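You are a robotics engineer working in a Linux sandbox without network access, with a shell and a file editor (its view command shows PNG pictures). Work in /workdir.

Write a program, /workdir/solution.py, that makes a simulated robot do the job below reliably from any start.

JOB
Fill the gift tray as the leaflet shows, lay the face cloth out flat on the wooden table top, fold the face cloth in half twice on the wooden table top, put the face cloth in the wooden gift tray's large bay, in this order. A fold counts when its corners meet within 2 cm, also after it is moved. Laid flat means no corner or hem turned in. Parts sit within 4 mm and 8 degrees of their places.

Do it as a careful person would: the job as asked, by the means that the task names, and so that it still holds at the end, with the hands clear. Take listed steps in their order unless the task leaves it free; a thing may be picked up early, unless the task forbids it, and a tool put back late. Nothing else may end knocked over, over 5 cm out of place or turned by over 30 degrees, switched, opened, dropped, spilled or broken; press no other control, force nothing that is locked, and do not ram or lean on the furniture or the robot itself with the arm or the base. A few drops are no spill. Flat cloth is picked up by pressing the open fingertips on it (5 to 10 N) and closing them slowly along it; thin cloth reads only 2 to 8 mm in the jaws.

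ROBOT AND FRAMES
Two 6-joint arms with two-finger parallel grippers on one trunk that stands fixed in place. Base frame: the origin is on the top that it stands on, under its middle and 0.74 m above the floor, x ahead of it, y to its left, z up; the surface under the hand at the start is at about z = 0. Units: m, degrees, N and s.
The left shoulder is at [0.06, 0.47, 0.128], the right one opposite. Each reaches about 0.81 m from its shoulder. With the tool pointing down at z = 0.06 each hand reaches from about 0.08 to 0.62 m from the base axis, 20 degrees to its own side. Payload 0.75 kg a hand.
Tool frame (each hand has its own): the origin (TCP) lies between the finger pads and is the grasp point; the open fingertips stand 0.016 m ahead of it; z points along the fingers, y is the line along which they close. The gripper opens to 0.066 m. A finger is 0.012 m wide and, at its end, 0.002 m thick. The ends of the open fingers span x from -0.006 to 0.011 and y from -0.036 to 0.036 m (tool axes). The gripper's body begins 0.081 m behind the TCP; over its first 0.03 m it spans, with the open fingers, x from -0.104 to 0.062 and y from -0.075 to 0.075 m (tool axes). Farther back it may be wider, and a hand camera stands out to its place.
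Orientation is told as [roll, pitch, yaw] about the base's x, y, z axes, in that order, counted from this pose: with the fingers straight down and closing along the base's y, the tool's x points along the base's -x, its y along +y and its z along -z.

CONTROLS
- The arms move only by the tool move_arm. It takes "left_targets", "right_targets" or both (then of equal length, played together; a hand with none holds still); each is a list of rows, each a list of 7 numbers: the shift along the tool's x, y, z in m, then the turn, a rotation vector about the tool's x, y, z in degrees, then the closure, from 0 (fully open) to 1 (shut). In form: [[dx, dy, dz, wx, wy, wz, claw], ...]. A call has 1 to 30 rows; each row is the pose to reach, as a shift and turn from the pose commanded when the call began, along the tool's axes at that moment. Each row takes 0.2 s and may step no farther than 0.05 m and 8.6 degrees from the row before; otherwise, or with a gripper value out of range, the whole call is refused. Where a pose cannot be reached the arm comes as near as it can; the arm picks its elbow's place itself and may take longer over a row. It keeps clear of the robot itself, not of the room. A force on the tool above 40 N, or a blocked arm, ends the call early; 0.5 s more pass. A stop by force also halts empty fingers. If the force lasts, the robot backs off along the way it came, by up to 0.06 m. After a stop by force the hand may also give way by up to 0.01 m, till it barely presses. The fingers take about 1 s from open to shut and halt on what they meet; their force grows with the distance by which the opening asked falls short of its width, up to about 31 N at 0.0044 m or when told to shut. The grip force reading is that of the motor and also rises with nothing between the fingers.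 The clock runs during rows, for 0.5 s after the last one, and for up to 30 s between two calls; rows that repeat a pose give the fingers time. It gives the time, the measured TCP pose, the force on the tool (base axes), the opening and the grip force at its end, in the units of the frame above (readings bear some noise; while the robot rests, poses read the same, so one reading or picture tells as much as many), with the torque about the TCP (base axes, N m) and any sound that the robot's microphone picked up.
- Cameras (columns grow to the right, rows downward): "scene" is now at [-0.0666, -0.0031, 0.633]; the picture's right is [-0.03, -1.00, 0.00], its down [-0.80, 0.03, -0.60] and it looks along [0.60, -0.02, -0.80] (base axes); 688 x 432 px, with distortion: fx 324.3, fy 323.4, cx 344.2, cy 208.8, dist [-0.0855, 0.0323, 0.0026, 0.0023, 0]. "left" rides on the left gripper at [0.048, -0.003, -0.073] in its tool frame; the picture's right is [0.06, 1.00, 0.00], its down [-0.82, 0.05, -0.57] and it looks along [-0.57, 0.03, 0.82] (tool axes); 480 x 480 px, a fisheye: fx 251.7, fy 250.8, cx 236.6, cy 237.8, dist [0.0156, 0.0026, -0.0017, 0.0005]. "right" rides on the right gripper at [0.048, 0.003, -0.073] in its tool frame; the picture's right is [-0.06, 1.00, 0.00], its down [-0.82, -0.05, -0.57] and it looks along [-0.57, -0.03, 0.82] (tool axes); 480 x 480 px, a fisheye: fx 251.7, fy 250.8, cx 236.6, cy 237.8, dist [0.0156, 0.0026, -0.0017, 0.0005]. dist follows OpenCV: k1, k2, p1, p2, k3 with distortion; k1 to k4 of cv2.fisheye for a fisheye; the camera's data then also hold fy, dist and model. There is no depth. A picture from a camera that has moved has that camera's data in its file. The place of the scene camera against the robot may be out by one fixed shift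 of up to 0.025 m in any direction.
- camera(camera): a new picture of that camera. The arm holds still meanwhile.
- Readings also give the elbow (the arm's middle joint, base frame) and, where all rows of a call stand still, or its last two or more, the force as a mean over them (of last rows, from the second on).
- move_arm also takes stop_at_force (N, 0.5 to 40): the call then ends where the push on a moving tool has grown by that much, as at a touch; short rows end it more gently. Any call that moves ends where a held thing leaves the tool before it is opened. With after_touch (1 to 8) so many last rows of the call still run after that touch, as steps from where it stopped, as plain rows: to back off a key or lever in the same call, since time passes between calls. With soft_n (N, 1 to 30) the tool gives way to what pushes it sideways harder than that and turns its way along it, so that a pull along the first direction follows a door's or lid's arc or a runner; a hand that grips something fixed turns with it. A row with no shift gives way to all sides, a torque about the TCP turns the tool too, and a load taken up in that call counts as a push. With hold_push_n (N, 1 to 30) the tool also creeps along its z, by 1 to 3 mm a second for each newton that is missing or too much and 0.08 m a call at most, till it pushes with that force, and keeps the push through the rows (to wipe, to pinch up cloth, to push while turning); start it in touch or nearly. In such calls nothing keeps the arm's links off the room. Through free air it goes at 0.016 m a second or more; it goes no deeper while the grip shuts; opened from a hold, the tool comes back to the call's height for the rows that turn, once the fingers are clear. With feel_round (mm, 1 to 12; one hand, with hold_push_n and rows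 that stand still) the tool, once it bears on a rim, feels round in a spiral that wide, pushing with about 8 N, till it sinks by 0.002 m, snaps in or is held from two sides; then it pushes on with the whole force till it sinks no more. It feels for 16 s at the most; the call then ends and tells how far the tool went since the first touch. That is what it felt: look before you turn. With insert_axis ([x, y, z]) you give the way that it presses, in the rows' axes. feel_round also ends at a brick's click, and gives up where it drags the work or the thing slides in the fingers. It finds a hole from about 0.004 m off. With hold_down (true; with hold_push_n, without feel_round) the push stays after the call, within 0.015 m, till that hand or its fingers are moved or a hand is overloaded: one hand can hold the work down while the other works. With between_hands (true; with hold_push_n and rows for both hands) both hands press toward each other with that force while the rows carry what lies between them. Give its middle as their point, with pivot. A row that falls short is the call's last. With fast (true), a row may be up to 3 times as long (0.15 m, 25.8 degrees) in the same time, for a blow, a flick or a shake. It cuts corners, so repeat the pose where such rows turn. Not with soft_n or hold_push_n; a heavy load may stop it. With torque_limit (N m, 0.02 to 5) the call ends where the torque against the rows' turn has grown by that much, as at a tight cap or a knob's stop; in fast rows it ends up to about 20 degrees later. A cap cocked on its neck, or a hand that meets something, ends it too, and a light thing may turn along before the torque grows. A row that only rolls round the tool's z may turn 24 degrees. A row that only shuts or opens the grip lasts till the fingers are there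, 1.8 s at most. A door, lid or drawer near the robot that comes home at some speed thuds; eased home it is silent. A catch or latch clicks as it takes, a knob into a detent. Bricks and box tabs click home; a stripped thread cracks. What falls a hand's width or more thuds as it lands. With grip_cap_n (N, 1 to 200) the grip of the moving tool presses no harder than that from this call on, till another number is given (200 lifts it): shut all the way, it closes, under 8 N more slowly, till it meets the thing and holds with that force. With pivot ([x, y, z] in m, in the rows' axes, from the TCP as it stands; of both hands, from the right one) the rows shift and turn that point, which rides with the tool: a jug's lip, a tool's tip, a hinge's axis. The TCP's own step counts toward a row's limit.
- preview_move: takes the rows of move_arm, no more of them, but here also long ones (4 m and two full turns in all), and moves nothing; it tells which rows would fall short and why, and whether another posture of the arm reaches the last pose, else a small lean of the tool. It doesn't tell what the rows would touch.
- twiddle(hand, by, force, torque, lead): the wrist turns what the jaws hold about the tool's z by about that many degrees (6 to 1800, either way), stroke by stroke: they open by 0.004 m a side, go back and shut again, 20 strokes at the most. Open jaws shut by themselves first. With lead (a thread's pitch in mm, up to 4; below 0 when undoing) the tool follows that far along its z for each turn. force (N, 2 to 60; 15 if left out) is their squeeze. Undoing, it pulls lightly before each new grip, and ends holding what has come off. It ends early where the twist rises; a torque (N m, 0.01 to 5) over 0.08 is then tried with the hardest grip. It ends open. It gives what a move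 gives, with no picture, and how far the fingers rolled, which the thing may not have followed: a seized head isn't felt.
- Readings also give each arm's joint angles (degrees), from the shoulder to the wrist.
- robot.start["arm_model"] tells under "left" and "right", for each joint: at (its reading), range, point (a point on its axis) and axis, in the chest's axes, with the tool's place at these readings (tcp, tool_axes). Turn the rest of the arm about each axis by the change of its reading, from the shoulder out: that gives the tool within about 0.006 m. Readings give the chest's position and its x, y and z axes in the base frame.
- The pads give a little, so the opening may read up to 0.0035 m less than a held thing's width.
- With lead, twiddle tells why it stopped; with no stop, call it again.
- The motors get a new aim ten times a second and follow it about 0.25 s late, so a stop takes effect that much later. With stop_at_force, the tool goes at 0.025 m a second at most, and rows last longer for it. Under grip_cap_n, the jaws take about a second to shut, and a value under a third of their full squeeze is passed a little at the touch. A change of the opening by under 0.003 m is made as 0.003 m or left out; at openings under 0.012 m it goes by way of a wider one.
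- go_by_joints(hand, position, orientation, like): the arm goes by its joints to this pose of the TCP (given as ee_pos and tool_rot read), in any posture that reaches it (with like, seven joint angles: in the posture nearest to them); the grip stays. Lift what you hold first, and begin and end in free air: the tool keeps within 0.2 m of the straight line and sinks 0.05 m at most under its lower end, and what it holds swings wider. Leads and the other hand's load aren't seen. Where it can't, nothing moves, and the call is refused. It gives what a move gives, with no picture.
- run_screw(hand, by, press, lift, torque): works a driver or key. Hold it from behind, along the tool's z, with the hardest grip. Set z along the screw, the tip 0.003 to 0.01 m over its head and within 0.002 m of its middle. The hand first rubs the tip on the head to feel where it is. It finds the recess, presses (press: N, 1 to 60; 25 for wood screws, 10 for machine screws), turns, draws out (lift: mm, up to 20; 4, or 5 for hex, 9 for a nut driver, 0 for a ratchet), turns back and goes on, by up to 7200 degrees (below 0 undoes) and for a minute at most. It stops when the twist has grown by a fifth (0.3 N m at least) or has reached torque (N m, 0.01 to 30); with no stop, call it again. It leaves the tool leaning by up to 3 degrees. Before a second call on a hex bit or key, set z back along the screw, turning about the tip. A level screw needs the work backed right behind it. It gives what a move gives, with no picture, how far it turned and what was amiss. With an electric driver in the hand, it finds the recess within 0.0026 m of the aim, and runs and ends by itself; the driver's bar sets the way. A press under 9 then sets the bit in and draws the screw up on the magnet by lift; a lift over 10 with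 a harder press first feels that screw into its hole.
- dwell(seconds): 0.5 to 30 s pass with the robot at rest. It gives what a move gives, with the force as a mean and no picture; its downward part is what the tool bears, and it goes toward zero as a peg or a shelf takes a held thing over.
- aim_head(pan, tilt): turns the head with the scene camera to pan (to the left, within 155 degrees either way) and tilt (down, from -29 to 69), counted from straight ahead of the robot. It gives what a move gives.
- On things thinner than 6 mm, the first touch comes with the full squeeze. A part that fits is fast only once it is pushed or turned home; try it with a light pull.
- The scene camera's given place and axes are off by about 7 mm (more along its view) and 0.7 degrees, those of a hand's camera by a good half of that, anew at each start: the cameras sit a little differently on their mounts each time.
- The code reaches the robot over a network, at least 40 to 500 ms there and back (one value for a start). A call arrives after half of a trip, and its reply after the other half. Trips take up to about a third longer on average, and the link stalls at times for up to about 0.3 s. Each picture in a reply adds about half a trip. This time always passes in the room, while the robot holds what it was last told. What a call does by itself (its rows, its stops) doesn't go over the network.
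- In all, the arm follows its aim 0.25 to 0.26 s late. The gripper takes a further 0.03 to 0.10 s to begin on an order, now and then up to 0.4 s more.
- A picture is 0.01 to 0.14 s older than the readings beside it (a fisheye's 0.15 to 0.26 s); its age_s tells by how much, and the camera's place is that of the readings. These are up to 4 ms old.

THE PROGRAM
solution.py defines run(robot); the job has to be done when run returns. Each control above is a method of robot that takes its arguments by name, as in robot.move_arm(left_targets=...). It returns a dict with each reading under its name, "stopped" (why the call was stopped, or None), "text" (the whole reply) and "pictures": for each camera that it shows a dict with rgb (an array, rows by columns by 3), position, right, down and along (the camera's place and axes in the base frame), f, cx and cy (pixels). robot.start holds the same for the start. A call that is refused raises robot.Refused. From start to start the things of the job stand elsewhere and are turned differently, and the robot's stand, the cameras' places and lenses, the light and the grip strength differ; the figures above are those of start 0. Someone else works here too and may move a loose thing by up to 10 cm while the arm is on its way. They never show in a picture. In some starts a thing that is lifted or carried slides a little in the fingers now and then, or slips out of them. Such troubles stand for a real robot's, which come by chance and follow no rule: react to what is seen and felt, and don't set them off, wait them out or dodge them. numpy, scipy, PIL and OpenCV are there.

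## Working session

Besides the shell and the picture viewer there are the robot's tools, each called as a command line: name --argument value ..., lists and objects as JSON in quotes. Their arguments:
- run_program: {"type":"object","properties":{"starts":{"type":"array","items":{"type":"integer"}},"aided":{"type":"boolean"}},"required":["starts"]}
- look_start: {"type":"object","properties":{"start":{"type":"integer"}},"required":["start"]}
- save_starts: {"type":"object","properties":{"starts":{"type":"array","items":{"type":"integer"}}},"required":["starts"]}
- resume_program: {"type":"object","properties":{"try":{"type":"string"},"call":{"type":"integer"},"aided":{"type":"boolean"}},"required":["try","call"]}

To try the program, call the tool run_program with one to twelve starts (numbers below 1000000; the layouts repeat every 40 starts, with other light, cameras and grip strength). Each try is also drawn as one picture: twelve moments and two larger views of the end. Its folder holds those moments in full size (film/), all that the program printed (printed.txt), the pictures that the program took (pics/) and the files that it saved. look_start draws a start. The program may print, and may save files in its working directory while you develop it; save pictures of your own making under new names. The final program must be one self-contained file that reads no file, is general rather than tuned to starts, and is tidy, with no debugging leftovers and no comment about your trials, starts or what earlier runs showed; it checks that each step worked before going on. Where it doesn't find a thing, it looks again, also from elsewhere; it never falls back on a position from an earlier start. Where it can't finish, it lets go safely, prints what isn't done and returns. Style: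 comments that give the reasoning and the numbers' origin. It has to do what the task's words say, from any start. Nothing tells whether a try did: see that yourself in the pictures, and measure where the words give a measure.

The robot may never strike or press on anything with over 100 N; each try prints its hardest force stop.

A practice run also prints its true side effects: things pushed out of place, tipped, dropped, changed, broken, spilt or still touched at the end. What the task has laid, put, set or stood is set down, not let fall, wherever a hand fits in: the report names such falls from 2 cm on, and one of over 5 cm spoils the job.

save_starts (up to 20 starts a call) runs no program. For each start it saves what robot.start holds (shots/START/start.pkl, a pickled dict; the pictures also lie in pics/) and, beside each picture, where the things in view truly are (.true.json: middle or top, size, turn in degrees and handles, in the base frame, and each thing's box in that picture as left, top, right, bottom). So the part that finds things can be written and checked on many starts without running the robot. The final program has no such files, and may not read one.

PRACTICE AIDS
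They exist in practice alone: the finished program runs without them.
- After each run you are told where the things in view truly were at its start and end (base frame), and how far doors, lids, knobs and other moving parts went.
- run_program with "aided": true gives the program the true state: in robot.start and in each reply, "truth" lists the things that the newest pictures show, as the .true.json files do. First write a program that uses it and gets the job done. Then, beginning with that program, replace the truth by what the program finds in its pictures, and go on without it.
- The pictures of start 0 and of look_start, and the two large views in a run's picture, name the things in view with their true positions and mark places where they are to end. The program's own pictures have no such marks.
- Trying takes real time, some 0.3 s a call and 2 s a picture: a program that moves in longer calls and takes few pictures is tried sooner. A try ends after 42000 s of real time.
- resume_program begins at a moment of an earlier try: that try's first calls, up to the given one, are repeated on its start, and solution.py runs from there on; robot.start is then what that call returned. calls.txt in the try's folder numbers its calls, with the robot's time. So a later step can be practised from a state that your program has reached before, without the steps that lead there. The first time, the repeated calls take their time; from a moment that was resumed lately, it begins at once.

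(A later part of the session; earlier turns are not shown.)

run_program --starts '[219,220,221,222,223,224,225,226,227,228,229,230]' --aided true

```text
start 219: the program ran to its end; ended at 401 s after 266 calls; force stops 0; side effects: none; picture: runs/165_start219/film.png
truly, at the start (base frame, m): wooden gift tray middle [0.311, 0.435, 0.018], turned -89.0 degrees; slatted soap dish middle [0.486, 0.535, 0.024], turned -90.0 degrees; blossom bath soap middle [0.486, 0.445, 0.021], turned -90.0 degrees; hand balm tin middle [0.513, 0.295, 0.021], turned 107.0 degrees; face cloth middle [0.455, -0.367, 0.007], its own corners [[0.45, -0.419, 0.008], [0.626, -0.489, 0.024], [0.368, -0.353, 0.008], [0.316, -0.222, 0.003]], 61% lying open; wooden table top top [0.346, 0.12, 0.0], turned -90.0 degrees; wooden gift tray's large bay top [0.31, 0.482, 0.006], turned -89.0 degrees; gift board middle [0.486, 0.45, 0.004], turned -90.0 degrees; microwave door middle [0.346, -0.804, 0.311], turned to 0.0 degrees (shut 0.0, open 100.0); bath gift leaflet middle [0.64, 0.555, 0.133], turned -90.0 degrees
truly, at the end (base frame, m): wooden gift tray middle [0.313, 0.433, 0.018], turned -88.0 degrees; slatted soap dish middle [0.353, 0.335, 0.022], turned -88.0 degrees; blossom bath soap middle [0.353, 0.334, 0.045], turned -88.0 degrees; hand balm tin middle [0.261, 0.331, 0.023], turned 101.0 degrees; face cloth middle [0.311, 0.483, 0.019], its own corners [[0.239, 0.421, 0.033], [0.228, 0.424, 0.021], [0.226, 0.422, 0.015], [0.237, 0.42, 0.009]], 28% lying open; wooden table top top [0.346, 0.12, 0.0], turned -90.0 degrees; wooden gift tray's large bay top [0.312, 0.48, 0.006], turned -88.0 degrees; microwave door middle [0.346, -0.804, 0.311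], turned to 0.0 degrees (shut 0.0, open 100.0); gift board middle [0.486, 0.45, 0.004], turned -90.0 degrees; microwave turntable middle [0.512, -0.812, 0.219], turned to 0.0 degrees (shut 0.0, open 90.0); bath gift leaflet middle [0.64, 0.555, 0.133], turned -90.0 degrees; top left sink unit drawer middle [0.375, -0.891, 0.047], slid to 0.0 (shut 0.0, open 0.475)
truly, parts that move: microwave door turns from 0 (shut) to 100 (open) degrees: 0 at the start, 0 to 0 on the way, 0 at the end; top left sink unit drawer slides from 0 (shut) to 475 (open) mm: 0 at the start, 0 to 0 on the way, 0 at the end; microwave turntable turns from 0 (shut) to 90 (open) degrees: 0 at the start, 0 to 0 on the way, 0 at the end
The gift tray is filled, with the folded face cloth in its large bay.

start 220: the program ran to its end; ended at 381 s after 256 calls; force stops 0; side effects: none; picture: runs/165_start220/film.png
truly, at the start (base frame, m): wooden gift tray middle [0.312, 0.409, 0.018], turned -90.0 degrees; slatted soap dish middle [0.486, 0.535, 0.024], turned -90.0 degrees; blossom bath soap middle [0.486, 0.445, 0.021], turned -90.0 degrees; hand balm tin middle [0.447, 0.666, 0.017], turned 26.0 degrees; face cloth middle [0.452, -0.368, 0.007], its own corners [[0.453, -0.42, 0.008], [0.637, -0.467, 0.024], [0.363, -0.366, 0.008], [0.295, -0.243, 0.003]], 62% lying open; wooden table top top [0.346, 0.12, 0.0], turned -90.0 degrees; wooden gift tray's large bay top [0.312, 0.456, 0.006], turned -90.0 degrees; gift board middle [0.486, 0.45, 0.004], turned -90.0 degrees; bath gift leaflet middle [0.636, 0.55, 0.133], turned -90.0 degrees
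truly, at the end (base frame, m): wooden gift tray middle [0.312, 0.41, 0.018], turned -90.0 degrees; slatted soap dish middle [0.347, 0.309, 0.022], turned -90.0 degrees; blossom bath soap middle [0.346, 0.31, 0.045], turned -91.0 degrees; hand balm tin middle [0.255, 0.309, 0.023], turned 9.0 degrees; face cloth middle [0.312, 0.461, 0.02], its own corners [[0.24, 0.397, 0.032], [0.227, 0.4, 0.023], [0.227, 0.402, 0.016], [0.24, 0.401, 0.009]], 27% lying open; wooden table top top [0.346, 0.12, 0.0], turned -90.0 degrees; wooden gift tray's large bay top [0.313, 0.457, 0.006], turned -90.0 degrees; microwave door middle [0.346, -0.804, 0.311], turned to 0.0 degrees (shut 0.0, open 100.0); gift board middle [0.486, 0.45, 0.004], turned -90.0 degrees; bath gift leaflet middle [0.636, 0.55, 0.133], turned -90.0 degrees; top left sink unit drawer middle [0.375, -0.891, 0.047], slid to 0.0 (shut 0.0, open 0.475)
truly, parts that move: microwave door turns from 0 (shut) to 100 (open) degrees: 0 at the start, 0 to 0 on the way, 0 at the end; top left sink unit drawer slides from 0 (shut) to 475 (open) mm: 0 at the start, 0 to 0 on the way, 0 at the end
The gift tray is filled, with the folded face cloth in its large bay.

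start 221: the program ran to its end; ended at 389 s after 274 calls; force stops 0; side effects: none; picture: runs/165_start221/film.png
truly, at the start (base frame, m): wooden gift tray middle [0.312, 0.37, 0.018], turned -91.0 degrees; slatted soap dish middle [0.486, 0.485, 0.024], turned -90.0 degrees; blossom bath soap middle [0.486, 0.395, 0.021], turned -90.0 degrees; hand balm tin middle [0.473, 0.274, 0.025], turned -45.0 degrees; face cloth middle [0.463, -0.382, 0.007], its own corners [[0.467, -0.433, 0.008], [0.652, -0.47, 0.024], [0.374, -0.383, 0.008], [0.3, -0.264, 0.003]], 62% lying open; wooden table top top [0.346, 0.07, 0.0], turned -90.0 degrees; wooden gift tray's large bay top [0.313, 0.417, 0.006], turned -91.0 degrees; gift board middle [0.486, 0.4, 0.004], turned -90.0 degrees; bath gift leaflet middle [0.636, 0.5, 0.133], turned -90.0 degrees
truly, at the end (base frame, m): wooden gift tray middle [0.313, 0.37, 0.018], turned -91.0 degrees; slatted soap dish middle [0.348, 0.268, 0.022], turned -91.0 degrees; blossom bath soap middle [0.347, 0.269, 0.045], turned -92.0 degrees; hand balm tin middle [0.254, 0.271, 0.023], turned -31.0 degrees; face cloth middle [0.313, 0.418, 0.019], its own corners [[0.234, 0.365, 0.033], [0.225, 0.37, 0.022], [0.225, 0.361, 0.018], [0.236, 0.36, 0.009]], 27% lying open; wooden table top top [0.346, 0.07, 0.0], turned -90.0 degrees; wooden gift tray's large bay top [0.314, 0.417, 0.006], turned -91.0 degrees; microwave door middle [0.346, -0.854, 0.311], turned to 0.0 degrees (shut 0.0, open 100.0); gift board middle [0.486, 0.4, 0.004], turned -90.0 degrees; bath gift leaflet middle [0.636, 0.5, 0.133], turned -90.0 degrees
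truly, parts that move: microwave door turns from 0 (shut) to 100 (open) degrees: 0 at the start, 0 to 0 on the way, 0 at the end; microwave turntable turns from 0 (shut) to 90 (open) degrees: 0 at the start, 0 to 0 on the way, 0 at the end
The gift tray is filled, with the folded face cloth in its large bay.

start 222: the program ran to its end; ended at 354 s after 263 calls; force stops 0; side effects: none; picture: runs/165_start222/film.png
truly, at the start (base frame, m): wooden gift tray middle [0.316, 0.44, 0.018], turned -90.0 degrees; slatted soap dish middle [0.478, 0.541, 0.024], turned 87.0 degrees; blossom bath soap middle [0.486, 0.445, 0.021], turned -90.0 degrees; hand balm tin middle [0.469, 0.3, 0.022], turned -19.0 degrees; face cloth middle [0.453, -0.351, 0.007], its own corners [[0.456, -0.403, 0.008], [0.641, -0.443, 0.024], [0.364, -0.351, 0.008], [0.292, -0.231, 0.003]], 62% lying open; wooden table top top [0.346, 0.12, 0.0], turned -90.0 degrees; wooden gift tray's large bay top [0.316, 0.487, 0.006], turned -90.0 degrees; gift board middle [0.486, 0.45, 0.004], turned -90.0 degrees
truly, at the end (base frame, m): wooden gift tray middle [0.318, 0.439, 0.018], turned -90.0 degrees; slatted soap dish middle [0.355, 0.34, 0.022], turned 91.0 degrees; blossom bath soap middle [0.353, 0.34, 0.045], turned -89.0 degrees; hand balm tin middle [0.262, 0.338, 0.023], turned -15.0 degrees; face cloth middle [0.317, 0.489, 0.02], its own corners [[0.244, 0.428, 0.032], [0.23, 0.431, 0.021], [0.231, 0.432, 0.015], [0.242, 0.43, 0.009]], 26% lying open; wooden table top top [0.346, 0.12, 0.0], turned -90.0 degrees; wooden gift tray's large bay top [0.317, 0.486, 0.006], turned -90.0 degrees; microwave door middle [0.346, -0.804, 0.311], turned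 to 0.0 degrees (shut 0.0, open 100.0); gift board middle [0.486, 0.45, 0.004], turned -90.0 degrees; bath gift leaflet middle [0.636, 0.55, 0.133], turned -90.0 degrees; top left sink unit drawer middle [0.375, -0.891, 0.047], slid to 0.0 (shut 0.0, open 0.475)
truly, parts that move: microwave door turns from 0 (shut) to 100 (open) degrees: 0 at the start, 0 to 0 on the way, 0 at the end; microwave turntable turns from 0 (shut) to 90 (open) degrees: 0 at the start, 0 to 0 on the way, 0 at the end; top left sink unit drawer slides from 0 (shut) to 475 (open) mm: 0 at the start, 0 to 0 on the way, 0 at the end
Trying again, since the face cloth was not held
The gift tray is filled, with the folded face cloth in its large bay.

start 223: the program ran to its end; ended at 424 s after 291 calls; force stops 0; side effects: none; picture: runs/165_start223/film.png
truly, at the start (base frame, m): wooden gift tray middle [0.316, 0.44, 0.018], turned -90.0 degrees; slatted soap dish middle [0.486, 0.535, 0.024], turned -90.0 degrees; blossom bath soap middle [0.486, 0.445, 0.021], turned -90.0 degrees; hand balm tin middle [0.37, 0.23, 0.017], turned 72.0 degrees; face cloth middle [0.362, -0.399, 0.007], its own corners [[0.351, -0.45, 0.008], [0.517, -0.54, 0.024], [0.277, -0.374, 0.008], [0.242, -0.238, 0.003]], 61% lying open; wooden table top top [0.346, 0.12, 0.0], turned -90.0 degrees; wooden gift tray's large bay top [0.316, 0.487, 0.006], turned -90.0 degrees; gift board middle [0.486, 0.45, 0.004], turned -90.0 degrees; bath gift leaflet middle [0.636, 0.55, 0.133], turned -90.0 degrees
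truly, at the end (base frame, m): wooden gift tray middle [0.32, 0.439, 0.018], turned -90.0 degrees; slatted soap dish middle [0.355, 0.341, 0.022], turned -90.0 degrees; blossom bath soap middle [0.354, 0.341, 0.045], turned -89.0 degrees; hand balm tin middle [0.264, 0.34, 0.023], turned 84.0 degrees; face cloth middle [0.321, 0.492, 0.019], its own corners [[0.252, 0.426, 0.033], [0.238, 0.429, 0.024], [0.24, 0.431, 0.016], [0.246, 0.429, 0.009]], 27% lying open; wooden table top top [0.346, 0.12, 0.0], turned -90.0 degrees; wooden gift tray's large bay top [0.319, 0.486, 0.006], turned -90.0 degrees; microwave door middle [0.346, -0.804, 0.311], turned to 0.0 degrees (shut 0.0, open 100.0); gift board middle [0.486, 0.45, 0.004], turned -90.0 degrees; microwave turntable middle [0.511, -0.812, 0.219], turned to 0.0 degrees (shut 0.0, open 90.0); bath gift leaflet middle [0.636, 0.55, 0.133], turned -90.0 degrees; top left sink unit drawer middle [0.375, -0.891, 0.047], slid to 0.0 (shut 0.0, open 0.475)
truly, parts that move: microwave door turns from 0 (shut) to 100 (open) degrees: 0 at the start, 0 to 0 on the way, 0 at the end; microwave turntable turns from 0 (shut) to 90 (open) degrees: 0 at the start, 0 to 0 on the way, 0 at the end; top left sink unit drawer slides from 0 (shut) to 475 (open) mm: 0 at the start, 0 to 0 on the way, 0 at the end
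Trying again, since the face cloth was not held
The gift tray is filled, with the folded face cloth in its large bay.

start 224: the program ran to its end; ended at 427 s after 291 calls; force stops 0; side effects: none; picture: runs/165_start224/film.png
truly, at the start (base frame, m): wooden gift tray middle [0.31, 0.444, 0.018], turned -91.0 degrees; slatted soap dish middle [0.486, 0.535, 0.024], turned -90.0 degrees; blossom bath soap middle [0.486, 0.445, 0.021], turned -90.0 degrees; hand balm tin middle [0.487, 0.377, 0.025], turned 139.0 degrees; face cloth middle [0.459, -0.385, 0.007], its own corners [[0.447, -0.435, 0.008], [0.611, -0.529, 0.024], [0.374, -0.358, 0.008], [0.342, -0.222, 0.003]], 62% lying open; wooden table top top [0.346, 0.12, 0.0], turned -90.0 degrees; wooden gift tray's large bay top [0.31, 0.491, 0.006], turned -91.0 degrees; gift board middle [0.486, 0.45, 0.004], turned -90.0 degrees
truly, at the end (base frame, m): wooden gift tray middle [0.308, 0.443, 0.018], turned -91.0 degrees; slatted soap dish middle [0.341, 0.342, 0.022], turned -91.0 degrees; blossom bath soap middle [0.34, 0.344, 0.045], turned -91.0 degrees; hand balm tin middle [0.25, 0.344, 0.023], turned 150.0 degrees; face cloth middle [0.308, 0.491, 0.02], its own corners [[0.234, 0.432, 0.034], [0.22, 0.437, 0.021], [0.223, 0.435, 0.015], [0.232, 0.432, 0.009]], 26% lying open; wooden table top top [0.346, 0.12, 0.0], turned -90.0 degrees; wooden gift tray's large bay top [0.309, 0.49, 0.006], turned -91.0 degrees; microwave door middle [0.346, -0.804, 0.311], turned to 0.0 degrees (shut 0.0, open 100.0); gift board middle [0.486, 0.45, 0.004], turned -90.0 degrees; bath gift leaflet middle [0.648, 0.551, 0.133], turned -91.0 degrees; top left sink unit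 drawer middle [0.375, -0.891, 0.047], slid to 0.0 (shut 0.0, open 0.475)
truly, parts that move: microwave door turns from 0 (shut) to 100 (open) degrees: 0 at the start, 0 to 0 on the way, 0 at the end; top left sink unit drawer slides from 0 (shut) to 475 (open) mm: 0 at the start, 0 to 0 on the way, 0 at the end
The gift tray is filled, with the folded face cloth in its large bay.

start 225: the program ran to its end; ended at 366 s after 245 calls; force stops 0; side effects: none; picture: runs/165_start225/film.png
truly, at the start (base frame, m): wooden gift tray middle [0.316, 0.39, 0.018], turned -90.0 degrees; slatted soap dish middle [0.486, 0.485, 0.024], turned -90.0 degrees; blossom bath soap middle [0.486, 0.395, 0.021], turned -90.0 degrees; hand balm tin middle [0.486, 0.31, 0.025], turned -90.0 degrees; face cloth middle [0.46, -0.435, 0.007], its own corners [[0.451, -0.487, 0.008], [0.621, -0.57, 0.024], [0.374, -0.414, 0.008], [0.333, -0.28, 0.003]], 62% lying open; wooden table top top [0.346, 0.07, 0.0], turned -90.0 degrees; wooden gift tray's large bay top [0.316, 0.437, 0.006], turned -90.0 degrees; gift board middle [0.486, 0.4, 0.004], turned -90.0 degrees; bath gift leaflet middle [0.639, 0.486, 0.133], turned -91.0 degrees
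truly, at the end (base frame, m): wooden gift tray middle [0.316, 0.39, 0.018], turned -90.0 degrees; slatted soap dish middle [0.35, 0.291, 0.022], turned -90.0 degrees; blossom bath soap middle [0.35, 0.29, 0.045], turned -90.0 degrees; hand balm tin middle [0.259, 0.289, 0.023], turned -75.0 degrees; face cloth middle [0.316, 0.443, 0.019], its own corners [[0.242, 0.382, 0.033], [0.23, 0.386, 0.021], [0.228, 0.388, 0.015], [0.239, 0.386, 0.009]], 27% lying open; wooden table top top [0.346, 0.07, 0.0], turned -90.0 degrees; wooden gift tray's large bay top [0.316, 0.437, 0.006], turned -90.0 degrees; microwave door middle [0.346, -0.854, 0.311], turned to 0.0 degrees (shut 0.0, open 100.0); gift board middle [0.486, 0.4, 0.004], turned -90.0 degrees; bath gift leaflet middle [0.639, 0.486, 0.133], turned -91.0 degrees
truly, parts that move: microwave door turns from 0 (shut) to 100 (open) degrees: 0 at the start, 0 to 0 on the way, 0 at the end
The gift tray is filled, with the folded face cloth in its large bay.

start 226: the program ran to its end; ended at 524 s after 313 calls; force stops 0; side effects: none; picture: runs/165_start226/film.png
truly, at the start (base frame, m): wooden gift tray middle [0.316, 0.34, 0.018], turned -90.0 degrees; slatted soap dish middle [0.486, 0.435, 0.024], turned -90.0 degrees; blossom bath soap middle [0.486, 0.345, 0.021], turned -90.0 degrees; hand balm tin middle [0.434, 0.561, 0.017], turned -109.0 degrees; face cloth middle [0.471, -0.47, 0.007], its own corners [[0.464, -0.521, 0.008], [0.639, -0.595, 0.024], [0.384, -0.453, 0.008], [0.335, -0.322, 0.003]], 62% lying open; wooden table top top [0.346, 0.02, 0.0], turned -90.0 degrees; wooden gift tray's large bay top [0.316, 0.387, 0.006], turned -90.0 degrees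; gift board middle [0.486, 0.35, 0.004], turned -90.0 degrees; bath gift leaflet middle [0.648, 0.448, 0.133], turned -90.0 degrees
truly, at the end (base frame, m): wooden gift tray middle [0.319, 0.339, 0.018], turned -90.0 degrees; slatted soap dish middle [0.356, 0.239, 0.022], turned -90.0 degrees; blossom bath soap middle [0.357, 0.239, 0.045], turned -90.0 degrees; hand balm tin middle [0.263, 0.238, 0.023], turned -110.0 degrees; face cloth middle [0.32, 0.385, 0.02], its own corners [[0.248, 0.326, 0.034], [0.235, 0.328, 0.022], [0.236, 0.327, 0.016], [0.246, 0.325, 0.009]], 26% lying open; wooden table top top [0.346, 0.02, 0.0], turned -90.0 degrees; wooden gift tray's large bay top [0.318, 0.386, 0.006], turned -90.0 degrees; gift board middle [0.486, 0.35, 0.004], turned -90.0 degrees; microwave door middle [0.346, -0.904, 0.311], turned to 0.0 degrees (shut 0.0, open 100.0); bath gift leaflet middle [0.648, 0.448, 0.133], turned -90.0 degrees
truly, parts that move: microwave door turns from 0 (shut) to 100 (open) degrees: 0 at the start, 0 to 0 on the way, 0 at the end
The gift tray is filled, with the folded face cloth in its large bay.

start 227: the program ran to its end; ended at 216 s after 136 calls; force stops 0; side effects: none; picture: runs/165_start227/film.png
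truly, at the start (base frame, m): wooden gift tray middle [0.316, 0.44, 0.018], turned -90.0 degrees; slatted soap dish middle [0.486, 0.535, 0.024], turned -90.0 degrees; blossom bath soap middle [0.475, 0.454, 0.021], turned -163.0 degrees; hand balm tin middle [0.363, 0.171, 0.017], turned -132.0 degrees; face cloth middle [0.496, -0.347, 0.007], its own corners [[0.489, -0.398, 0.008], [0.663, -0.473, 0.024], [0.409, -0.33, 0.008], [0.361, -0.198, 0.003]], 62% lying open; wooden table top top [0.346, 0.12, 0.0], turned -90.0 degrees; wooden gift tray's large bay top [0.316, 0.487, 0.006], turned -90.0 degrees; gift board middle [0.486, 0.45, 0.004], turned -90.0 degrees
truly, at the end (base frame, m): wooden gift tray middle [0.316, 0.44, 0.018], turned -90.0 degrees; slatted soap dish middle [0.486, 0.535, 0.024], turned -90.0 degrees; blossom bath soap middle [0.475, 0.454, 0.021], turned -163.0 degrees; hand balm tin middle [0.363, 0.171, 0.017], turned -132.0 degrees; face cloth middle [0.496, -0.347, 0.007], its own corners [[0.489, -0.398, 0.008], [0.663, -0.473, 0.024], [0.409, -0.33, 0.008], [0.361, -0.198, 0.003]], 62% lying open; wooden table top top [0.346, 0.12, 0.0], turned -90.0 degrees; wooden gift tray's large bay top [0.316, 0.487, 0.006], turned -90.0 degrees; microwave door middle [0.346, -0.804, 0.311], turned to 0.0 degrees (shut 0.0, open 100.0); gift board middle [0.486, 0.45, 0.004], turned -90.0 degrees; bath gift leaflet middle [0.636, 0.556, 0.133], turned -90.0 degrees; top left sink unit drawer middle [0.375, -0.891, 0.047], slid to 0.0 (shut 0.0, open 0.475)
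truly, parts that move: microwave door turns from 0 (shut) to 100 (open) degrees: 0 at the start, 0 to 0 on the way, 0 at the end; top left sink unit drawer slides from 0 (shut) to 475 (open) mm: 0 at the start, 0 to 0 on the way, 0 at the end; microwave turntable turns from 0 (shut) to 90 (open) degrees: 0 at the start, 0 to 0 on the way, 0 at the end
Not done: fill the gift tray; spread the face cloth, fold it twice and put it in the large bay.  Reason: the gift tray was not found.

start 228: the program ran to its end; ended at 383 s after 244 calls; force stops 0; side effects: none; picture: runs/165_start228/film.png
truly, at the start (base frame, m): wooden gift tray middle [0.316, 0.44, 0.018], turned -90.0 degrees; slatted soap dish middle [0.486, 0.535, 0.024], turned -90.0 degrees; blossom bath soap middle [0.486, 0.445, 0.021], turned -90.0 degrees; hand balm tin middle [0.486, 0.36, 0.025], turned -90.0 degrees; face cloth middle [0.427, -0.33, 0.007], its own corners [[0.411, -0.379, 0.008], [0.569, -0.484, 0.024], [0.345, -0.298, 0.008], [0.321, -0.159, 0.003]], 62% lying open; wooden table top top [0.346, 0.12, 0.0], turned -90.0 degrees; wooden gift tray's large bay top [0.316, 0.487, 0.006], turned -90.0 degrees; gift board middle [0.486, 0.45, 0.004], turned -90.0 degrees
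truly, at the end (base frame, m): wooden gift tray middle [0.316, 0.44, 0.018], turned -90.0 degrees; slatted soap dish middle [0.351, 0.341, 0.022], turned -90.0 degrees; blossom bath soap middle [0.351, 0.342, 0.045], turned -90.0 degrees; hand balm tin middle [0.259, 0.34, 0.023], turned -90.0 degrees; face cloth middle [0.321, 0.485, 0.019], its own corners [[0.253, 0.421, 0.033], [0.241, 0.419, 0.021], [0.239, 0.42, 0.016], [0.25, 0.418, 0.009]], 27% lying open; wooden table top top [0.346, 0.12, 0.0], turned -90.0 degrees; wooden gift tray's large bay top [0.316, 0.487, 0.006], turned -90.0 degrees; microwave door middle [0.346, -0.804, 0.311], turned to 0.0 degrees (shut 0.0, open 100.0); gift board middle [0.486, 0.45, 0.004], turned -90.0 degrees; bath gift leaflet middle [0.636, 0.55, 0.133], turned -90.0 degrees; top left sink unit drawer middle [0.375, -0.891, 0.047], slid to 0.0 (shut 0.0, open 0.475)
truly, parts that move: microwave door turns from 0 (shut) to 100 (open) degrees: 0 at the start, 0 to 0 on the way, 0 at the end; microwave turntable turns from 0 (shut) to 90 (open) degrees: 0 at the start, 0 to 0 on the way, 0 at the end; top left sink unit drawer slides from 0 (shut) to 475 (open) mm: 0 at the start, 0 to 0 on the way, 0 at the end
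The gift tray is filled, with the folded face cloth in its large bay.

start 229: the program ran to its end; ended at 411 s after 273 calls; force stops 0; side effects: none; picture: runs/165_start229/film.png
truly, at the start (base frame, m): wooden gift tray middle [0.316, 0.44, 0.018], turned -90.0 degrees; slatted soap dish middle [0.486, 0.535, 0.024], turned -90.0 degrees; blossom bath soap middle [0.486, 0.445, 0.021], turned -90.0 degrees; hand balm tin middle [0.49, 0.328, 0.025], turned -98.0 degrees; face cloth middle [0.423, -0.361, 0.007], its own corners [[0.422, -0.413, 0.008], [0.603, -0.468, 0.024], [0.334, -0.355, 0.008], [0.272, -0.229, 0.003]], 62% lying open; wooden table top top [0.346, 0.12, 0.0], turned -90.0 degrees; wooden gift tray's large bay top [0.316, 0.487, 0.006], turned -90.0 degrees; gift board middle [0.486, 0.45, 0.004], turned -90.0 degrees
truly, at the end (base frame, m): wooden gift tray middle [0.316, 0.44, 0.018], turned -90.0 degrees; slatted soap dish middle [0.351, 0.341, 0.022], turned -90.0 degrees; blossom bath soap middle [0.351, 0.341, 0.045], turned -90.0 degrees; hand balm tin middle [0.26, 0.34, 0.023], turned -90.0 degrees; face cloth middle [0.315, 0.489, 0.019], its own corners [[0.242, 0.428, 0.034], [0.23, 0.431, 0.021], [0.231, 0.43, 0.015], [0.241, 0.427, 0.009]], 27% lying open; wooden table top top [0.346, 0.12, 0.0], turned -90.0 degrees; wooden gift tray's large bay top [0.316, 0.487, 0.006], turned -90.0 degrees; microwave door middle [0.346, -0.804, 0.311], turned to 0.0 degrees (shut 0.0, open 100.0); gift board middle [0.486, 0.45, 0.004], turned -90.0 degrees; bath gift leaflet middle [0.636, 0.55, 0.133], turned -90.0 degrees; top left sink unit drawer middle [0.375, -0.891, 0.047], slid to 0.0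 (shut 0.0, open 0.475)
truly, parts that move: microwave door turns from 0 (shut) to 100 (open) degrees: 0 at the start, 0 to 0 on the way, 0 at the end; top left sink unit drawer slides from 0 (shut) to 475 (open) mm: 0 at the start, 0 to 0 on the way, 0 at the end
The gift tray is filled, with the folded face cloth in its large bay.

start 230: the program ran to its end; ended at 375 s after 247 calls; force stops 0; side effects: none; picture: runs/165_start230/film.png
truly, at the start (base frame, m): wooden gift tray middle [0.316, 0.44, 0.018], turned -90.0 degrees; slatted soap dish middle [0.486, 0.535, 0.024], turned -90.0 degrees; blossom bath soap middle [0.486, 0.445, 0.021], turned -90.0 degrees; hand balm tin middle [0.478, 0.381, 0.025], turned 85.0 degrees; face cloth middle [0.398, -0.354, 0.007], its own corners [[0.372, -0.4, 0.008], [0.506, -0.533, 0.024], [0.323, -0.306, 0.008], [0.328, -0.166, 0.003]], 62% lying open; wooden table top top [0.346, 0.12, 0.0], turned -90.0 degrees; wooden gift tray's large bay top [0.316, 0.487, 0.006], turned -90.0 degrees; gift board middle [0.486, 0.45, 0.004], turned -90.0 degrees; bath gift leaflet middle [0.643, 0.546, 0.133], turned -91.0 degrees
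truly, at the end (base frame, m): wooden gift tray middle [0.316, 0.44, 0.018], turned -90.0 degrees; slatted soap dish middle [0.352, 0.339, 0.022], turned -90.0 degrees; blossom bath soap middle [0.352, 0.339, 0.045], turned -90.0 degrees; hand balm tin middle [0.26, 0.339, 0.023], turned 85.0 degrees; face cloth middle [0.318, 0.481, 0.019], its own corners [[0.247, 0.419, 0.032], [0.236, 0.42, 0.022], [0.233, 0.419, 0.016], [0.244, 0.417, 0.009]], 27% lying open; wooden table top top [0.346, 0.12, 0.0], turned -90.0 degrees; wooden gift tray's large bay top [0.316, 0.487, 0.006], turned -90.0 degrees; microwave door middle [0.346, -0.804, 0.311], turned to 0.0 degrees (shut 0.0, open 100.0); gift board middle [0.486, 0.45, 0.004], turned -90.0 degrees; microwave turntable middle [0.511, -0.812, 0.219], turned to 0.0 degrees (shut 0.0, open 90.0); bath gift leaflet middle [0.643, 0.546, 0.133], turned -91.0 degrees; top left sink unit drawer middle [0.375, -0.891, 0.047], slid to 0.0 (shut 0.0, open 0.475)
truly, parts that move: microwave door turns from 0 (shut) to 100 (open) degrees: 0 at the start, 0 to 0 on the way, 0 at the end; top left sink unit drawer slides from 0 (shut) to 475 (open) mm: 0 at the start, 0 to 0 on the way, 0 at the end; microwave turntable turns from 0 (shut) to 90 (open) degrees: 0 at the start, 0 to 0 on the way, 0 at the end
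The gift tray is filled, with the folded face cloth in its large bay.
```

```bash
cd /workdir && for r in runs/165_*; do echo "$r $(grep -E 'spine' $r/log.txt | cut -c10- | tr '\n' ' ') $(grep -E 'REL (step2|end)' $r/log.txt | grep -o 'max [0-9]*' | tr '\n' ' ') $(grep -E 'NOTE|TROUBLE|GAVE' $r/log.txt | cut -c10-50 | tr '\n' ';')"; grep PARTS $r/log.txt | cut -c10-; done
```

```text
runs/165_start219    spine 110  max 12 max 13  
 PARTS  dish [-0.7 0.3 22] y0 t0 soap [0.3 0.2 45] y0 t0 tin [0.1 0.5 23] y9 t0
runs/165_start220    spine 109  max 16 max 14  
 PARTS  dish [1 -1.3 22] y0 t0 soap [-0 -2.3 45] y-1 t0 tin [1 -1 23] y-81 t0
runs/165_start221    spine 112  max 11 max 15   NOTE regrip slip [11.4 7.6];
 PARTS  dish [1.4 0.5 22] y0 t0 soap [0.4 -0.5 45] y-1 t0 tin [0 -1.3 23] y60 t0
runs/165_start222    spine 109  max 13 max 14   TROUBLE the face cloth was not held;
 PARTS  dish [-1 0.7 22] y1 t0 soap [-1 -1.3 45] y1 t0 tin [1 -0 23] y75 t0
runs/165_start223    spine 108  max 13 max 14   TROUBLE the face cloth was not held;
 PARTS  dish [-2 -1.3 22] y0 t0 soap [-2 -2.3 45] y1 t0 tin [-1 -0 23] y-6 t0
runs/165_start224    spine 108  max 11 max 15  
 PARTS  dish [0.4 -1.5 22] y0 t0 soap [-1.6 -2.6 45] y0 t0 tin [-0 -0.3 23] y61 t0
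runs/165_start225    spine 109  max 13 max 15  
 PARTS  dish [-1 -2.3 22] y0 t0 soap [0 -2.3 45] y0 t0 tin [1 -1 23] y15 t0
runs/165_start226    spine 112  max 12 max 13  
 PARTS  dish [0 0.7 22] y0 t0 soap [0 1.7 45] y0 t0 tin [1 0 23] y-20 t0
runs/165_start227  max 408   GAVE UP the gift tray was not found;
 PARTS  dish [-195 133.7 24] y0 t0 soap [-114 122.7 21] y-73 t0 tin [169 103 17] y-42 t0
runs/165_start228  max 12 max 14  
 PARTS  dish [-1 -1.3 22] y0 t0 soap [-2 -1.3 45] y0 t0 tin [-0 -1 23] y0 t0
runs/165_start229    spine 112  max 9 max 12  
 PARTS  dish [-1 -1.3 22] y0 t0 soap [-1 -1.3 45] y0 t0 tin [-0 -0 23] y0 t0
runs/165_start230    spine 112  max 13 max 14  
 PARTS  dish [1 -0.3 22] y0 t0 soap [1 -0.3 45] y0 t0 tin [1 -0 23] y-5 t0
```

```bash
cd /workdir; ls; ls runs/165_start227; cat runs/165_start227/log.txt | head -100; cat runs/165_start227/printed.txt | tail -20
```

```text
build.py
pics
runs
shots
solution.py
src
start0
tmp
calls.txt
film
film.png
k035_cal0.jpg
k035_cal1.jpg
k035_cal2.jpg
k035_cal3.jpg
k035_cal4.jpg
k035_cal5.jpg
k035_cal6.jpg
k035_cal7.jpg
k035_cal8.jpg
k067_cal0.jpg
k067_cal1.jpg
k067_cal2.jpg
k067_cal3.jpg
k067_cal4.jpg
k067_cal5.jpg
k067_cal6.jpg
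k067_cal7.jpg
k067_cal8.jpg
k099_cal0.jpg
k099_cal1.jpg
k099_cal2.jpg
k099_cal3.jpg
k099_cal4.jpg
k099_cal5.jpg
k099_cal6.jpg
k099_cal7.jpg
k099_cal8.jpg
k131_cal0.jpg
k131_cal1.jpg
k131_cal2.jpg
k131_cal3.jpg
k131_cal4.jpg
k131_cal5.jpg
k131_cal6.jpg
k131_cal7.jpg
k131_cal8.jpg
log.txt
pics
printed.txt
rec.pkl
solution.py
  1   3.4    l 14 aim [310.0 600.0 240.0] err [0.4 -1.6 -3.2](-0.8 0.4 0.3) w 0.0659 
  1   3.4    r 14 aim [330.0 -520.0 260.0] err [-3.4 0.7 -3.5](1.3 0.8 -0.2) w 0.0659 
  2   4.3    l rejoin aim [310.0 600.0 240.0] err [0.8 1.1 -3.0](0.1 0.4 -0.2) w 0.0659 
  3   5.2    r rejoin aim [330.0 -520.0 260.0] err [1.4 0.0 -1.4](-0.3 0.6 0.4) w 0.0659 
  6   9.0    l 6 aim [323.3 376.5 200.0] err [-0.3 -2.3 -4.2](0.2 1.0 -0.1) w 0.0659 
  9  13.2    l 11 aim [343.3 436.5 170.0] err [0.5 1.2 -4.0](0.5 0.5 0.1) w 0.0659 
 12  17.4    l 11 aim [313.3 346.5 150.0] err [0.1 1.0 -2.0](0.4 0.2 -0.7) w 0.0659 
 15  21.4    l 10 aim [343.3 256.5 170.0] err [-0.2 -0.5 -5.2](0.6 0.6 0.4) w 0.0659 
 18  24.5    l 5 aim [260.0 100.0 160.0] err [-1.1 -0.8 -4.8](0.4 0.6 0.1) w 0.0659 
 20  25.6 mount left [0.5 -0.3 -6.4](-0.2 -0.2 -0.1) 1.00
 21  29.4    l 14 aim [310.0 600.0 240.0] err [-0.9 1.8 -1.9](0.2 0.7 0.2) w 0.0659 
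 22  30.3    l rejoin aim [310.0 600.0 240.0] err [2.3 0.5 -1.7](-0.2 -0.1 -0.2) w 0.0659 
 23  34.0    r 15 aim [360.0 -80.0 240.0] err [-2.9 1.5 -8.2](-1.1 -0.0 0.4) w 0.0659 
 26  36.8    r 4 aim [270.0 40.0 190.0] err [-4.6 2.8 -4.9](-0.5 0.2 0.5) w 0.0659 
 29  39.6    r 4 aim [180.0 -40.0 250.0] err [2.7 6.1 -2.0](-0.5 0.4 0.1) w 0.0659 
 31  40.8 mount right [-1.5 2.8 3.0](0.2 -0.2 -0.1) 0.99
 32  44.5    r 14 aim [330.0 -520.0 260.0] err [-5.6 -0.5 -2.3](-0.3 0.1 -0.2) w 0.0659 
 33  45.4    r rejoin aim [330.0 -520.0 260.0] err [-0.9 0.8 1.8](-0.1 -0.1 0.1) w 0.0659 
 35  46.5 cal left [ 0.  0. -0. -0.  0.  0.] [0.0 -0.0 0.0] [0.5 -0.3 -6.4](-0.2 -0.2 -0.1)
 35  46.5 cal right [ 0. -0. -0.  0. -0.  0.] [-0.0 0.0 0.0] [-1.5 2.8 3.0](0.2 -0.2 -0.1)
 35  46.5 met 0.72/655 0.76/603 0.75/560 0.80/470 0.76/579 0.74/608 0.01/9 0.02/10 0.02/13 tray [343.4 426.5] -90.1 head [-22.5 11.5 6.3](-0.0 0.6 0.0)
 38  60.8    l 6 aim [323.4 376.6 200.0] err [0.1 1.3 -1.8](0.3 0.4 0.1) w 0.0659 
 41  64.9    l 11 aim [343.4 436.6 170.0] err [0.8 -3.5 -2.1](-0.2 0.0 -0.0) w 0.0659 
 44  69.1    l 11 aim [313.4 346.6 150.0] err [2.3 0.6 -1.0](-0.0 -0.0 -0.4) w 0.0659 
 47  73.3    l 10 aim [343.4 256.6 170.0] err [0.0 -2.0 -3.3](0.2 0.2 0.1) w 0.0659 
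 50  76.3    l 5 aim [260.0 100.0 160.0] err [-3.8 -0.7 -4.1](0.7 0.5 0.3) w 0.0659 
 52  77.5 mount left [0.5 -0.4 -6.4](-0.2 -0.2 -0.1) 1.00
 53  81.2    l 14 aim [310.0 600.0 240.0] err [-1.9 -0.4 -2.9](-0.0 0.4 0.5) w 0.0659 
 54  82.0    l rejoin aim [310.0 600.0 240.0] err [2.4 1.1 0.4](-0.2 0.2 -0.1) w 0.0659 
 55  85.7    r 15 aim [360.0 -80.0 240.0] err [-1.6 -1.4 -1.6](-0.4 -0.0 0.2) w 0.0659 
 58  88.5    r 4 aim [270.0 40.0 190.0] err [-5.3 0.6 0.6](0.1 0.2 0.2) w 0.0659 
 61  91.4    r 4 aim [180.0 -40.0 250.0] err [0.3 2.8 1.8](0.0 -0.2 -0.2) w 0.0659 
 63  92.6 mount right [-1.4 2.7 2.9](0.2 -0.2 -0.1) 0.98
 64  96.4    r 14 aim [330.0 -520.0 260.0] err [-1.1 0.0 0.2](-0.1 0.4 -0.2) w 0.0659 
 65  97.2    r rejoin aim [330.0 -520.0 260.0] err [-1.0 -0.2 0.3](0.2 0.3 -0.1) w 0.0659 
 67  98.4 cal left [ 0.  0.  0. -0.  0.  0.] [0.0 -0.0 0.0] [0.5 -0.4 -6.4](-0.2 -0.2 -0.1)
 67  98.4 cal right [ 0.  0. -0.  0. -0. -0.] [-0.0 -0.0 -0.0] [-1.4 2.7 2.9](0.2 -0.2 -0.1)
 67  98.4 met 0.72/654 0.77/620 0.75/559 0.82/482 0.75/576 0.72/594 0.02/15 0.02/11 0.04/27 tray [343.5 426.6] -90.1 head [-21.6 11.3 6.3](-0.0 0.6 0.1)
 70 110.8    l 6 aim [323.0 384.3 200.0] err [0.5 -0.2 0.9](0.2 0.1 -0.4) w 0.0659 
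 73 115.0    l 11 aim [343.0 444.3 170.0] err [5.8 -1.6 1.7](-0.1 -0.6 0.0) w 0.0659 
 76 119.2    l 11 aim [313.0 354.3 150.0] err [0.1 0.7 -1.7](0.2 0.2 -0.2) w 0.0659 
 79 123.2    l 10 aim [343.0 264.3 170.0] err [-1.6 0.6 -3.7](0.6 0.5 0.2) w 0.0659 
 82 126.2    l 5 aim [260.0 100.0 160.0] err [-2.4 -2.6 -3.6](0.0 0.4 -0.0) w 0.0659 
 84 127.3 mount left [0.5 -0.3 -6.4](-0.2 -0.2 -0.1) 1.00
 85 131.1    l 14 aim [310.0 600.0 240.0] err [2.0 -1.2 -1.2](-0.0 0.6 0.5) w 0.0659 
 86 132.0    l rejoin aim [310.0 600.0 240.0] err [0.8 1.8 -0.2](0.0 0.2 -0.3) w 0.0659 
 87 135.6    r 15 aim [360.0 -80.0 240.0] err [0.4 -0.3 -0.8](-0.6 0.1 0.1) w 0.0659 
 90 138.4    r 4 aim [270.0 40.0 190.0] err [-2.1 -1.5 -1.1](-0.2 0.3 0.6) w 0.0659 
 93 141.2    r 4 aim [180.0 -40.0 250.0] err [3.4 5.0 1.6](0.2 -0.1 -0.2) w 0.0659 
 95 142.4 mount right [-1.4 2.8 2.9](0.2 -0.2 -0.1) 0.99
 96 146.1    r 14 aim [330.0 -520.0 260.0] err [-6.9 1.3 1.2](0.0 0.5 -0.2) w 0.0659 
 97 147.0    r rejoin aim [330.0 -520.0 260.0] err [0.5 -0.2 -0.1](0.0 0.3 -0.1) w 0.0659 
 99 148.4 cal left [ 0.  0.  0. -0.  0.  0.] [0.0 -0.0 0.0] [0.5 -0.3 -6.4](-0.2 -0.2 -0.1)
 99 148.4 cal right [ 0. -0. -0.  0. -0.  0.] [-0.0 0.0 0.0] [-1.4 2.8 2.9](0.2 -0.2 -0.1)
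 99 148.4 met 0.72/654 0.77/650 0.74/567 0.83/475 0.76/595 0.74/606 0.01/6 0.02/10 0.03/20 tray [343.1 434.3] -90.1 head [-22.7 11.5 6.4](-0.0 0.6 0.0)
102 165.6    l 6 aim [319.3 368.6 200.0] err [0.3 3.7 -1.1](0.2 0.6 -0.4) w 0.0659 
105 169.8    l 11 aim [339.3 428.6 170.0] err [1.9 -3.1 -1.1](-0.4 0.2 0.2) w 0.0659 
108 173.9    l 11 aim [309.3 338.6 150.0] err [0.3 -0.3 -1.1](-0.3 -0.0 0.1) w 0.0659 
111 178.0    l 10 aim [339.3 248.6 170.0] err [-0.7 -1.1 -4.2](0.5 0.4 -0.4) w 0.0659 
114 181.0    l 5 aim [260.0 100.0 160.0] err [-2.4 0.7 -5.6](0.5 0.5 -0.3) w 0.0659 
116 182.1 mount left [0.5 -0.4 -6.4](-0.2 -0.2 -0.1) 1.00
117 185.9    l 14 aim [310.0 600.0 240.0] err [0.7 2.2 0.4](0.4 0.1 0.1) w 0.0659 
118 186.8    l rejoin aim [310.0 600.0 240.0] err [1.6 0.3 1.1](0.1 -0.0 0.0) w 0.0659 
119 190.4    r 15 aim [360.0 -80.0 240.0] err [-1.3 0.2 -3.5](-0.7 0.5 0.1) w 0.0659 
122 193.2    r 4 aim [270.0 40.0 190.0] err [-3.5 0.9 -4.2](-0.8 0.5 0.6) w 0.0659 
125 196.0    r 4 aim [180.0 -40.0 250.0] err [-0.0 5.1 -3.6](-0.3 0.1 -0.0) w 0.0659 
127 197.2 mount right [-1.5 2.8 3.0](0.2 -0.2 -0.1) 0.99
128 200.9    r 14 aim [330.0 -520.0 260.0] err [-5.2 2.2 1.6](-0.2 -0.0 0.0) w 0.0659 
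129 201.8    r rejoin aim [330.0 -520.0 260.0] err [-0.2 -1.4 -1.3](-0.1 0.2 -0.1) w 0.0659 
131 203.4 cal left [ 0.  0. -0. -0.  0.  0.] [0.0 -0.0 0.0] [0.5 -0.4 -6.4](-0.2 -0.2 -0.1)
131 203.4 cal right [ 0. -0. -0.  0. -0.  0.] [0.0 0.0 0.0] [-1.5 2.8 3.0](0.2 -0.2 -0.1)
131 203.4 met 0.73/660 0.76/607 0.75/562 0.82/481 0.76/564 0.74/609 0.02/14 0.02/13 0.03/21 tray [339.4 418.6] -90.2 head [-23.2 11.5 6.0](0.0 0.6 -0.0)
131 203.4 GAVE UP the gift tray was not found
133 214.1    l 2 aim [310.0 600.0 240.0] err [1.7 0.0 1.2](-0.2 -0.2 -0.0) w 0.0659 
133 214.1    r 2 aim [330.0 -520.0 260.0] err [-0.6 -1.9 0.2](-0.1 0.1 -0.1) w 0.0659 
134 215.0    l rejoin aim [310.0 600.0 240.0] err [0.8 1.3 1.3](0.3 -0.2 0.0) w 0.0659 
135 215.8    r rejoin aim [330.0 -520.0 260.0] err [-0.6 0.6 0.2](0.3 0.1 -0.1) w 0.0659 
136 215.8 REL end [[128, -200, 5], [302, -275, 21], [48, -132, 5]] [361.0 -198.0 3.0] max 408 top 0.026 0.62
136 215.8 PARTS  dish [-195 133.7 24] y0 t0 soap [-114 122.7 21] y-73 t0 tin [169 103 17] y-42 t0
Not done: fill the gift tray; spread the face cloth, fold it twice and put it in the large bay.  Reason: the gift tray was not found.
```

```bash
cd /workdir; cp -r src tmp/src_165; wc -l src/*.py; cat src/e_cal.py
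```

```text
   173 src/a_geom.py
   352 src/b_fit.py
   102 src/c_things.py
   297 src/d_arm.py
   108 src/dbgtools.py
   152 src/dev0.py
   119 src/e_cal.py
   147 src/exp.py
   474 src/f_parts.py
   165 src/g_outline.py
   396 src/h_cloth.py
    28 src/i_run.py
  2225 src/prog.py
  4738 total
from d_arm import *
# ----------------------------------------------------------------------------
# Calibration.  Fingers and cameras lie millimetres and degrees from where they
# are read, but the pockets leave little more than 1 mm a side.  The tray, whose
# shape is known, serves as the target for all three cameras.
# ----------------------------------------------------------------------------
HEAD = dict(pan=8, tilt=55)     # shows the tray and the whole free table at once
REST = {'left': pose((0.31, 0.60, 0.24), down(0)), 'right': pose((0.33, -0.52, 0.26), down(0))}


def park(body, *arms):
    """Takes the hands up and aside, out of the head camera's way."""
    goals = {}
    for arm in [arm for arm in arms if arm.aim is not REST[arm.side]]:
        up = arm.aim.copy()
        up[2, 3] = max(up[2, 3], 0.14)
        goals[arm] = [(up if arm.reaches(up) else None, None), (REST[arm.side], None)]
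    if goals:
        body.move(goals)
    for arm in goals:
        body.rejoin(arm, REST[arm.side])


def find_tray(view, rest=()):
    """The tray's pose by the view's camera pose; that may be well off, so the tray may come out tilted."""
    T, share = search(view, TRAY, (0.004, 0.03), range(0, 360, 10), list(rest), tilt=4, rise=0.015)
    return T if share > 0.4 else None


def levelled(T):
    return flat_pose(T[:2, 3], 0, yaw_of(T))


def find_mount(arm, views):
    """Where the camera sits on its hand, from where it sees the fingertips.  False if they don't fit."""
    # The fingers alone stay dark in every picture; grey, since they mirror the table's colour.
    silhouette = copy.copy(views[0])
    silhouette.rgb = np.dstack([np.max([view.rgb for view in views], (0, 3))] * 3)
    x, [(share, _)] = fit([silhouette], lambda x: [(silhouette.tool @ nudged(arm.told_mount, x), silhouette.fingers)],
                          [0.005] * 3 + [0.4] * 3, (30, 20, 12, 6, 3, 2))
    log('mount', arm.side, mmdeg(x), '%.2f' % share)  #dbg
    arm.mount = nudged(arm.told_mount, x)
    for view in views:
        view.T = view.tool @ arm.mount
    return share > 0.6


def solve_errors(body, tray, head, shots):
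    """Fits the tray's pose, the head camera's and the arms' errors to the head's view and the hands' shots.

    Gives the tray's pose, or None if the pictures don't agree, as when it was moved between them.
    """
    mounts = {arm: arm.mount for arm in body.arms}
    views = [head] + [view for _, view in shots]
    # Tray: shift, turn.  Head: shift, turn.  Each arm: joint zeros, a shift, the camera's turn
    # about the fingertips and its remaining shift.
    spread = np.r_[0.03, 0.03, 2, [0.015] * 3, [0.7] * 3,
                   np.tile([1, 0.5, 0.5, 2.5, 2, 2] + [0.003] * 3 + [0.4] * 3 + [0.0004] * 3, 2)]

    def arrange(x):
        placed = (TRAY, nudged(tray, np.r_[x[:2], 0, 0, 0, x[2]]))
        for arm, e in zip(body.arms, x[9:].reshape(2, -1)):
            arm.zero_errors, arm.shift = e[:6], e[6:9]
            arm.mount = nudged(pose(FINGERTIP), np.r_[e[12:], e[9:12]]) @ pose(-FINGERTIP) @ mounts[arm]
        tools = [arm.true(view.read) for arm, view in shots]
        return [(nudged(head.told, x[3:9]), [placed])] + [
            (tool @ arm.mount, [placed] + [(model, tool) for model, _ in view.fingers])
            for tool, (arm, view) in zip(tools, shots)]

    # First bring the pink insert to where each picture shows it (to 3 pixels), then fit the edges.
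    seen = [view.project(apply(match(view, TRAY, [tray], [], 45)[0], TRAY.pivot)) for view in views]

    def coarse(z):
        gaps = [view.project(apply(scene[0][1], TRAY.pivot), camera) - pixel
                for view, (camera, scene), pixel in zip(views, arrange(z * spread), seen)]
        return np.r_[np.ravel(gaps) / 3, z]

    start = least_squares(coarse, np.zeros(len(spread)), loss='soft_l1', max_nfev=15).x * spread
    x, met = fit(views, arrange, spread, (10, 6, 4, 2, 2), start)
    for i, (view, (_, scene)) in enumerate(zip(views, arrange(x))): keep(view, scene, 'cal%d' % i)  #dbg
    agreed = min(share for share, _ in met) > 0.45
    body.scene_pose, [(_, tray)] = arrange(x * agreed)[0]
    for arm in body.arms:
        arm.aim = arm.pose
        log('cal', arm.side, arm.zero_errors.round(1), mm(arm.shift), mmdeg(offset(arm.mount, arm.told_mount)))  #dbg
    log('met', ' '.join('%.2f/%d' % m for m in met), 'tray', mm(tray[:2, 3]), '%.1f' % yaw_of(tray), 'head', mmdeg(x[3:9]))  #dbg
    return tray if agreed else None


def calibrate(body):
    """Finds the true poses of hands and cameras.  Gives the tray's pose."""
    left, right = body.arms
    park(body, left, right)
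    for pan in (HEAD['pan'], HEAD['pan'], 35, -25):
        body.robot.aim_head(pan=pan, tilt=HEAD['tilt'])
        body.scene_pose = None
        tray = find_tray(body.look())
        if tray is None:
            continue
        tray = levelled(tray)
        x, y = apply(tray, TRAY.pivot / 2)[:2]
        # Views from several sides tell the joints' errors apart; the last ones are from where the cloth is folded.
        stations = {left: [((x - 0.02, y, 0.20), down(0)), ((x, y + 0.06, 0.17), down(-70)),
                           ((x - 0.03, y - 0.03, 0.15), down(0, 15)), ((x, y - 0.12, 0.17), down(60)),
                           ((0.26, 0.10, 0.16), down(70))],
                    right: [((0.36, -0.08, 0.24), down(95, 15, 95)), ((0.27, 0.04, 0.19), down(85, 10, 85)),
                            ((0.18, -0.04, 0.25), down(70, 10, 70))]}
        shots, mounted = [], True
        for arm in body.arms:
            for T in [pose(p, R) for p, R in stations[arm] if arm.reaches(pose(p, R))]:
                body.go(arm, T, opening=FULL_OPENING)
                shots.append((arm, body.look(arm)))
            mounted &= find_mount(arm, [view for hand, view in shots if hand is arm])
            park(body, arm)
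        body.robot.aim_head(**HEAD)
        tray = solve_errors(body, tray, body.look(), shots) if mounted else None
        if tray is not None:
            return tray
    raise Trouble('the gift tray was not found')
```

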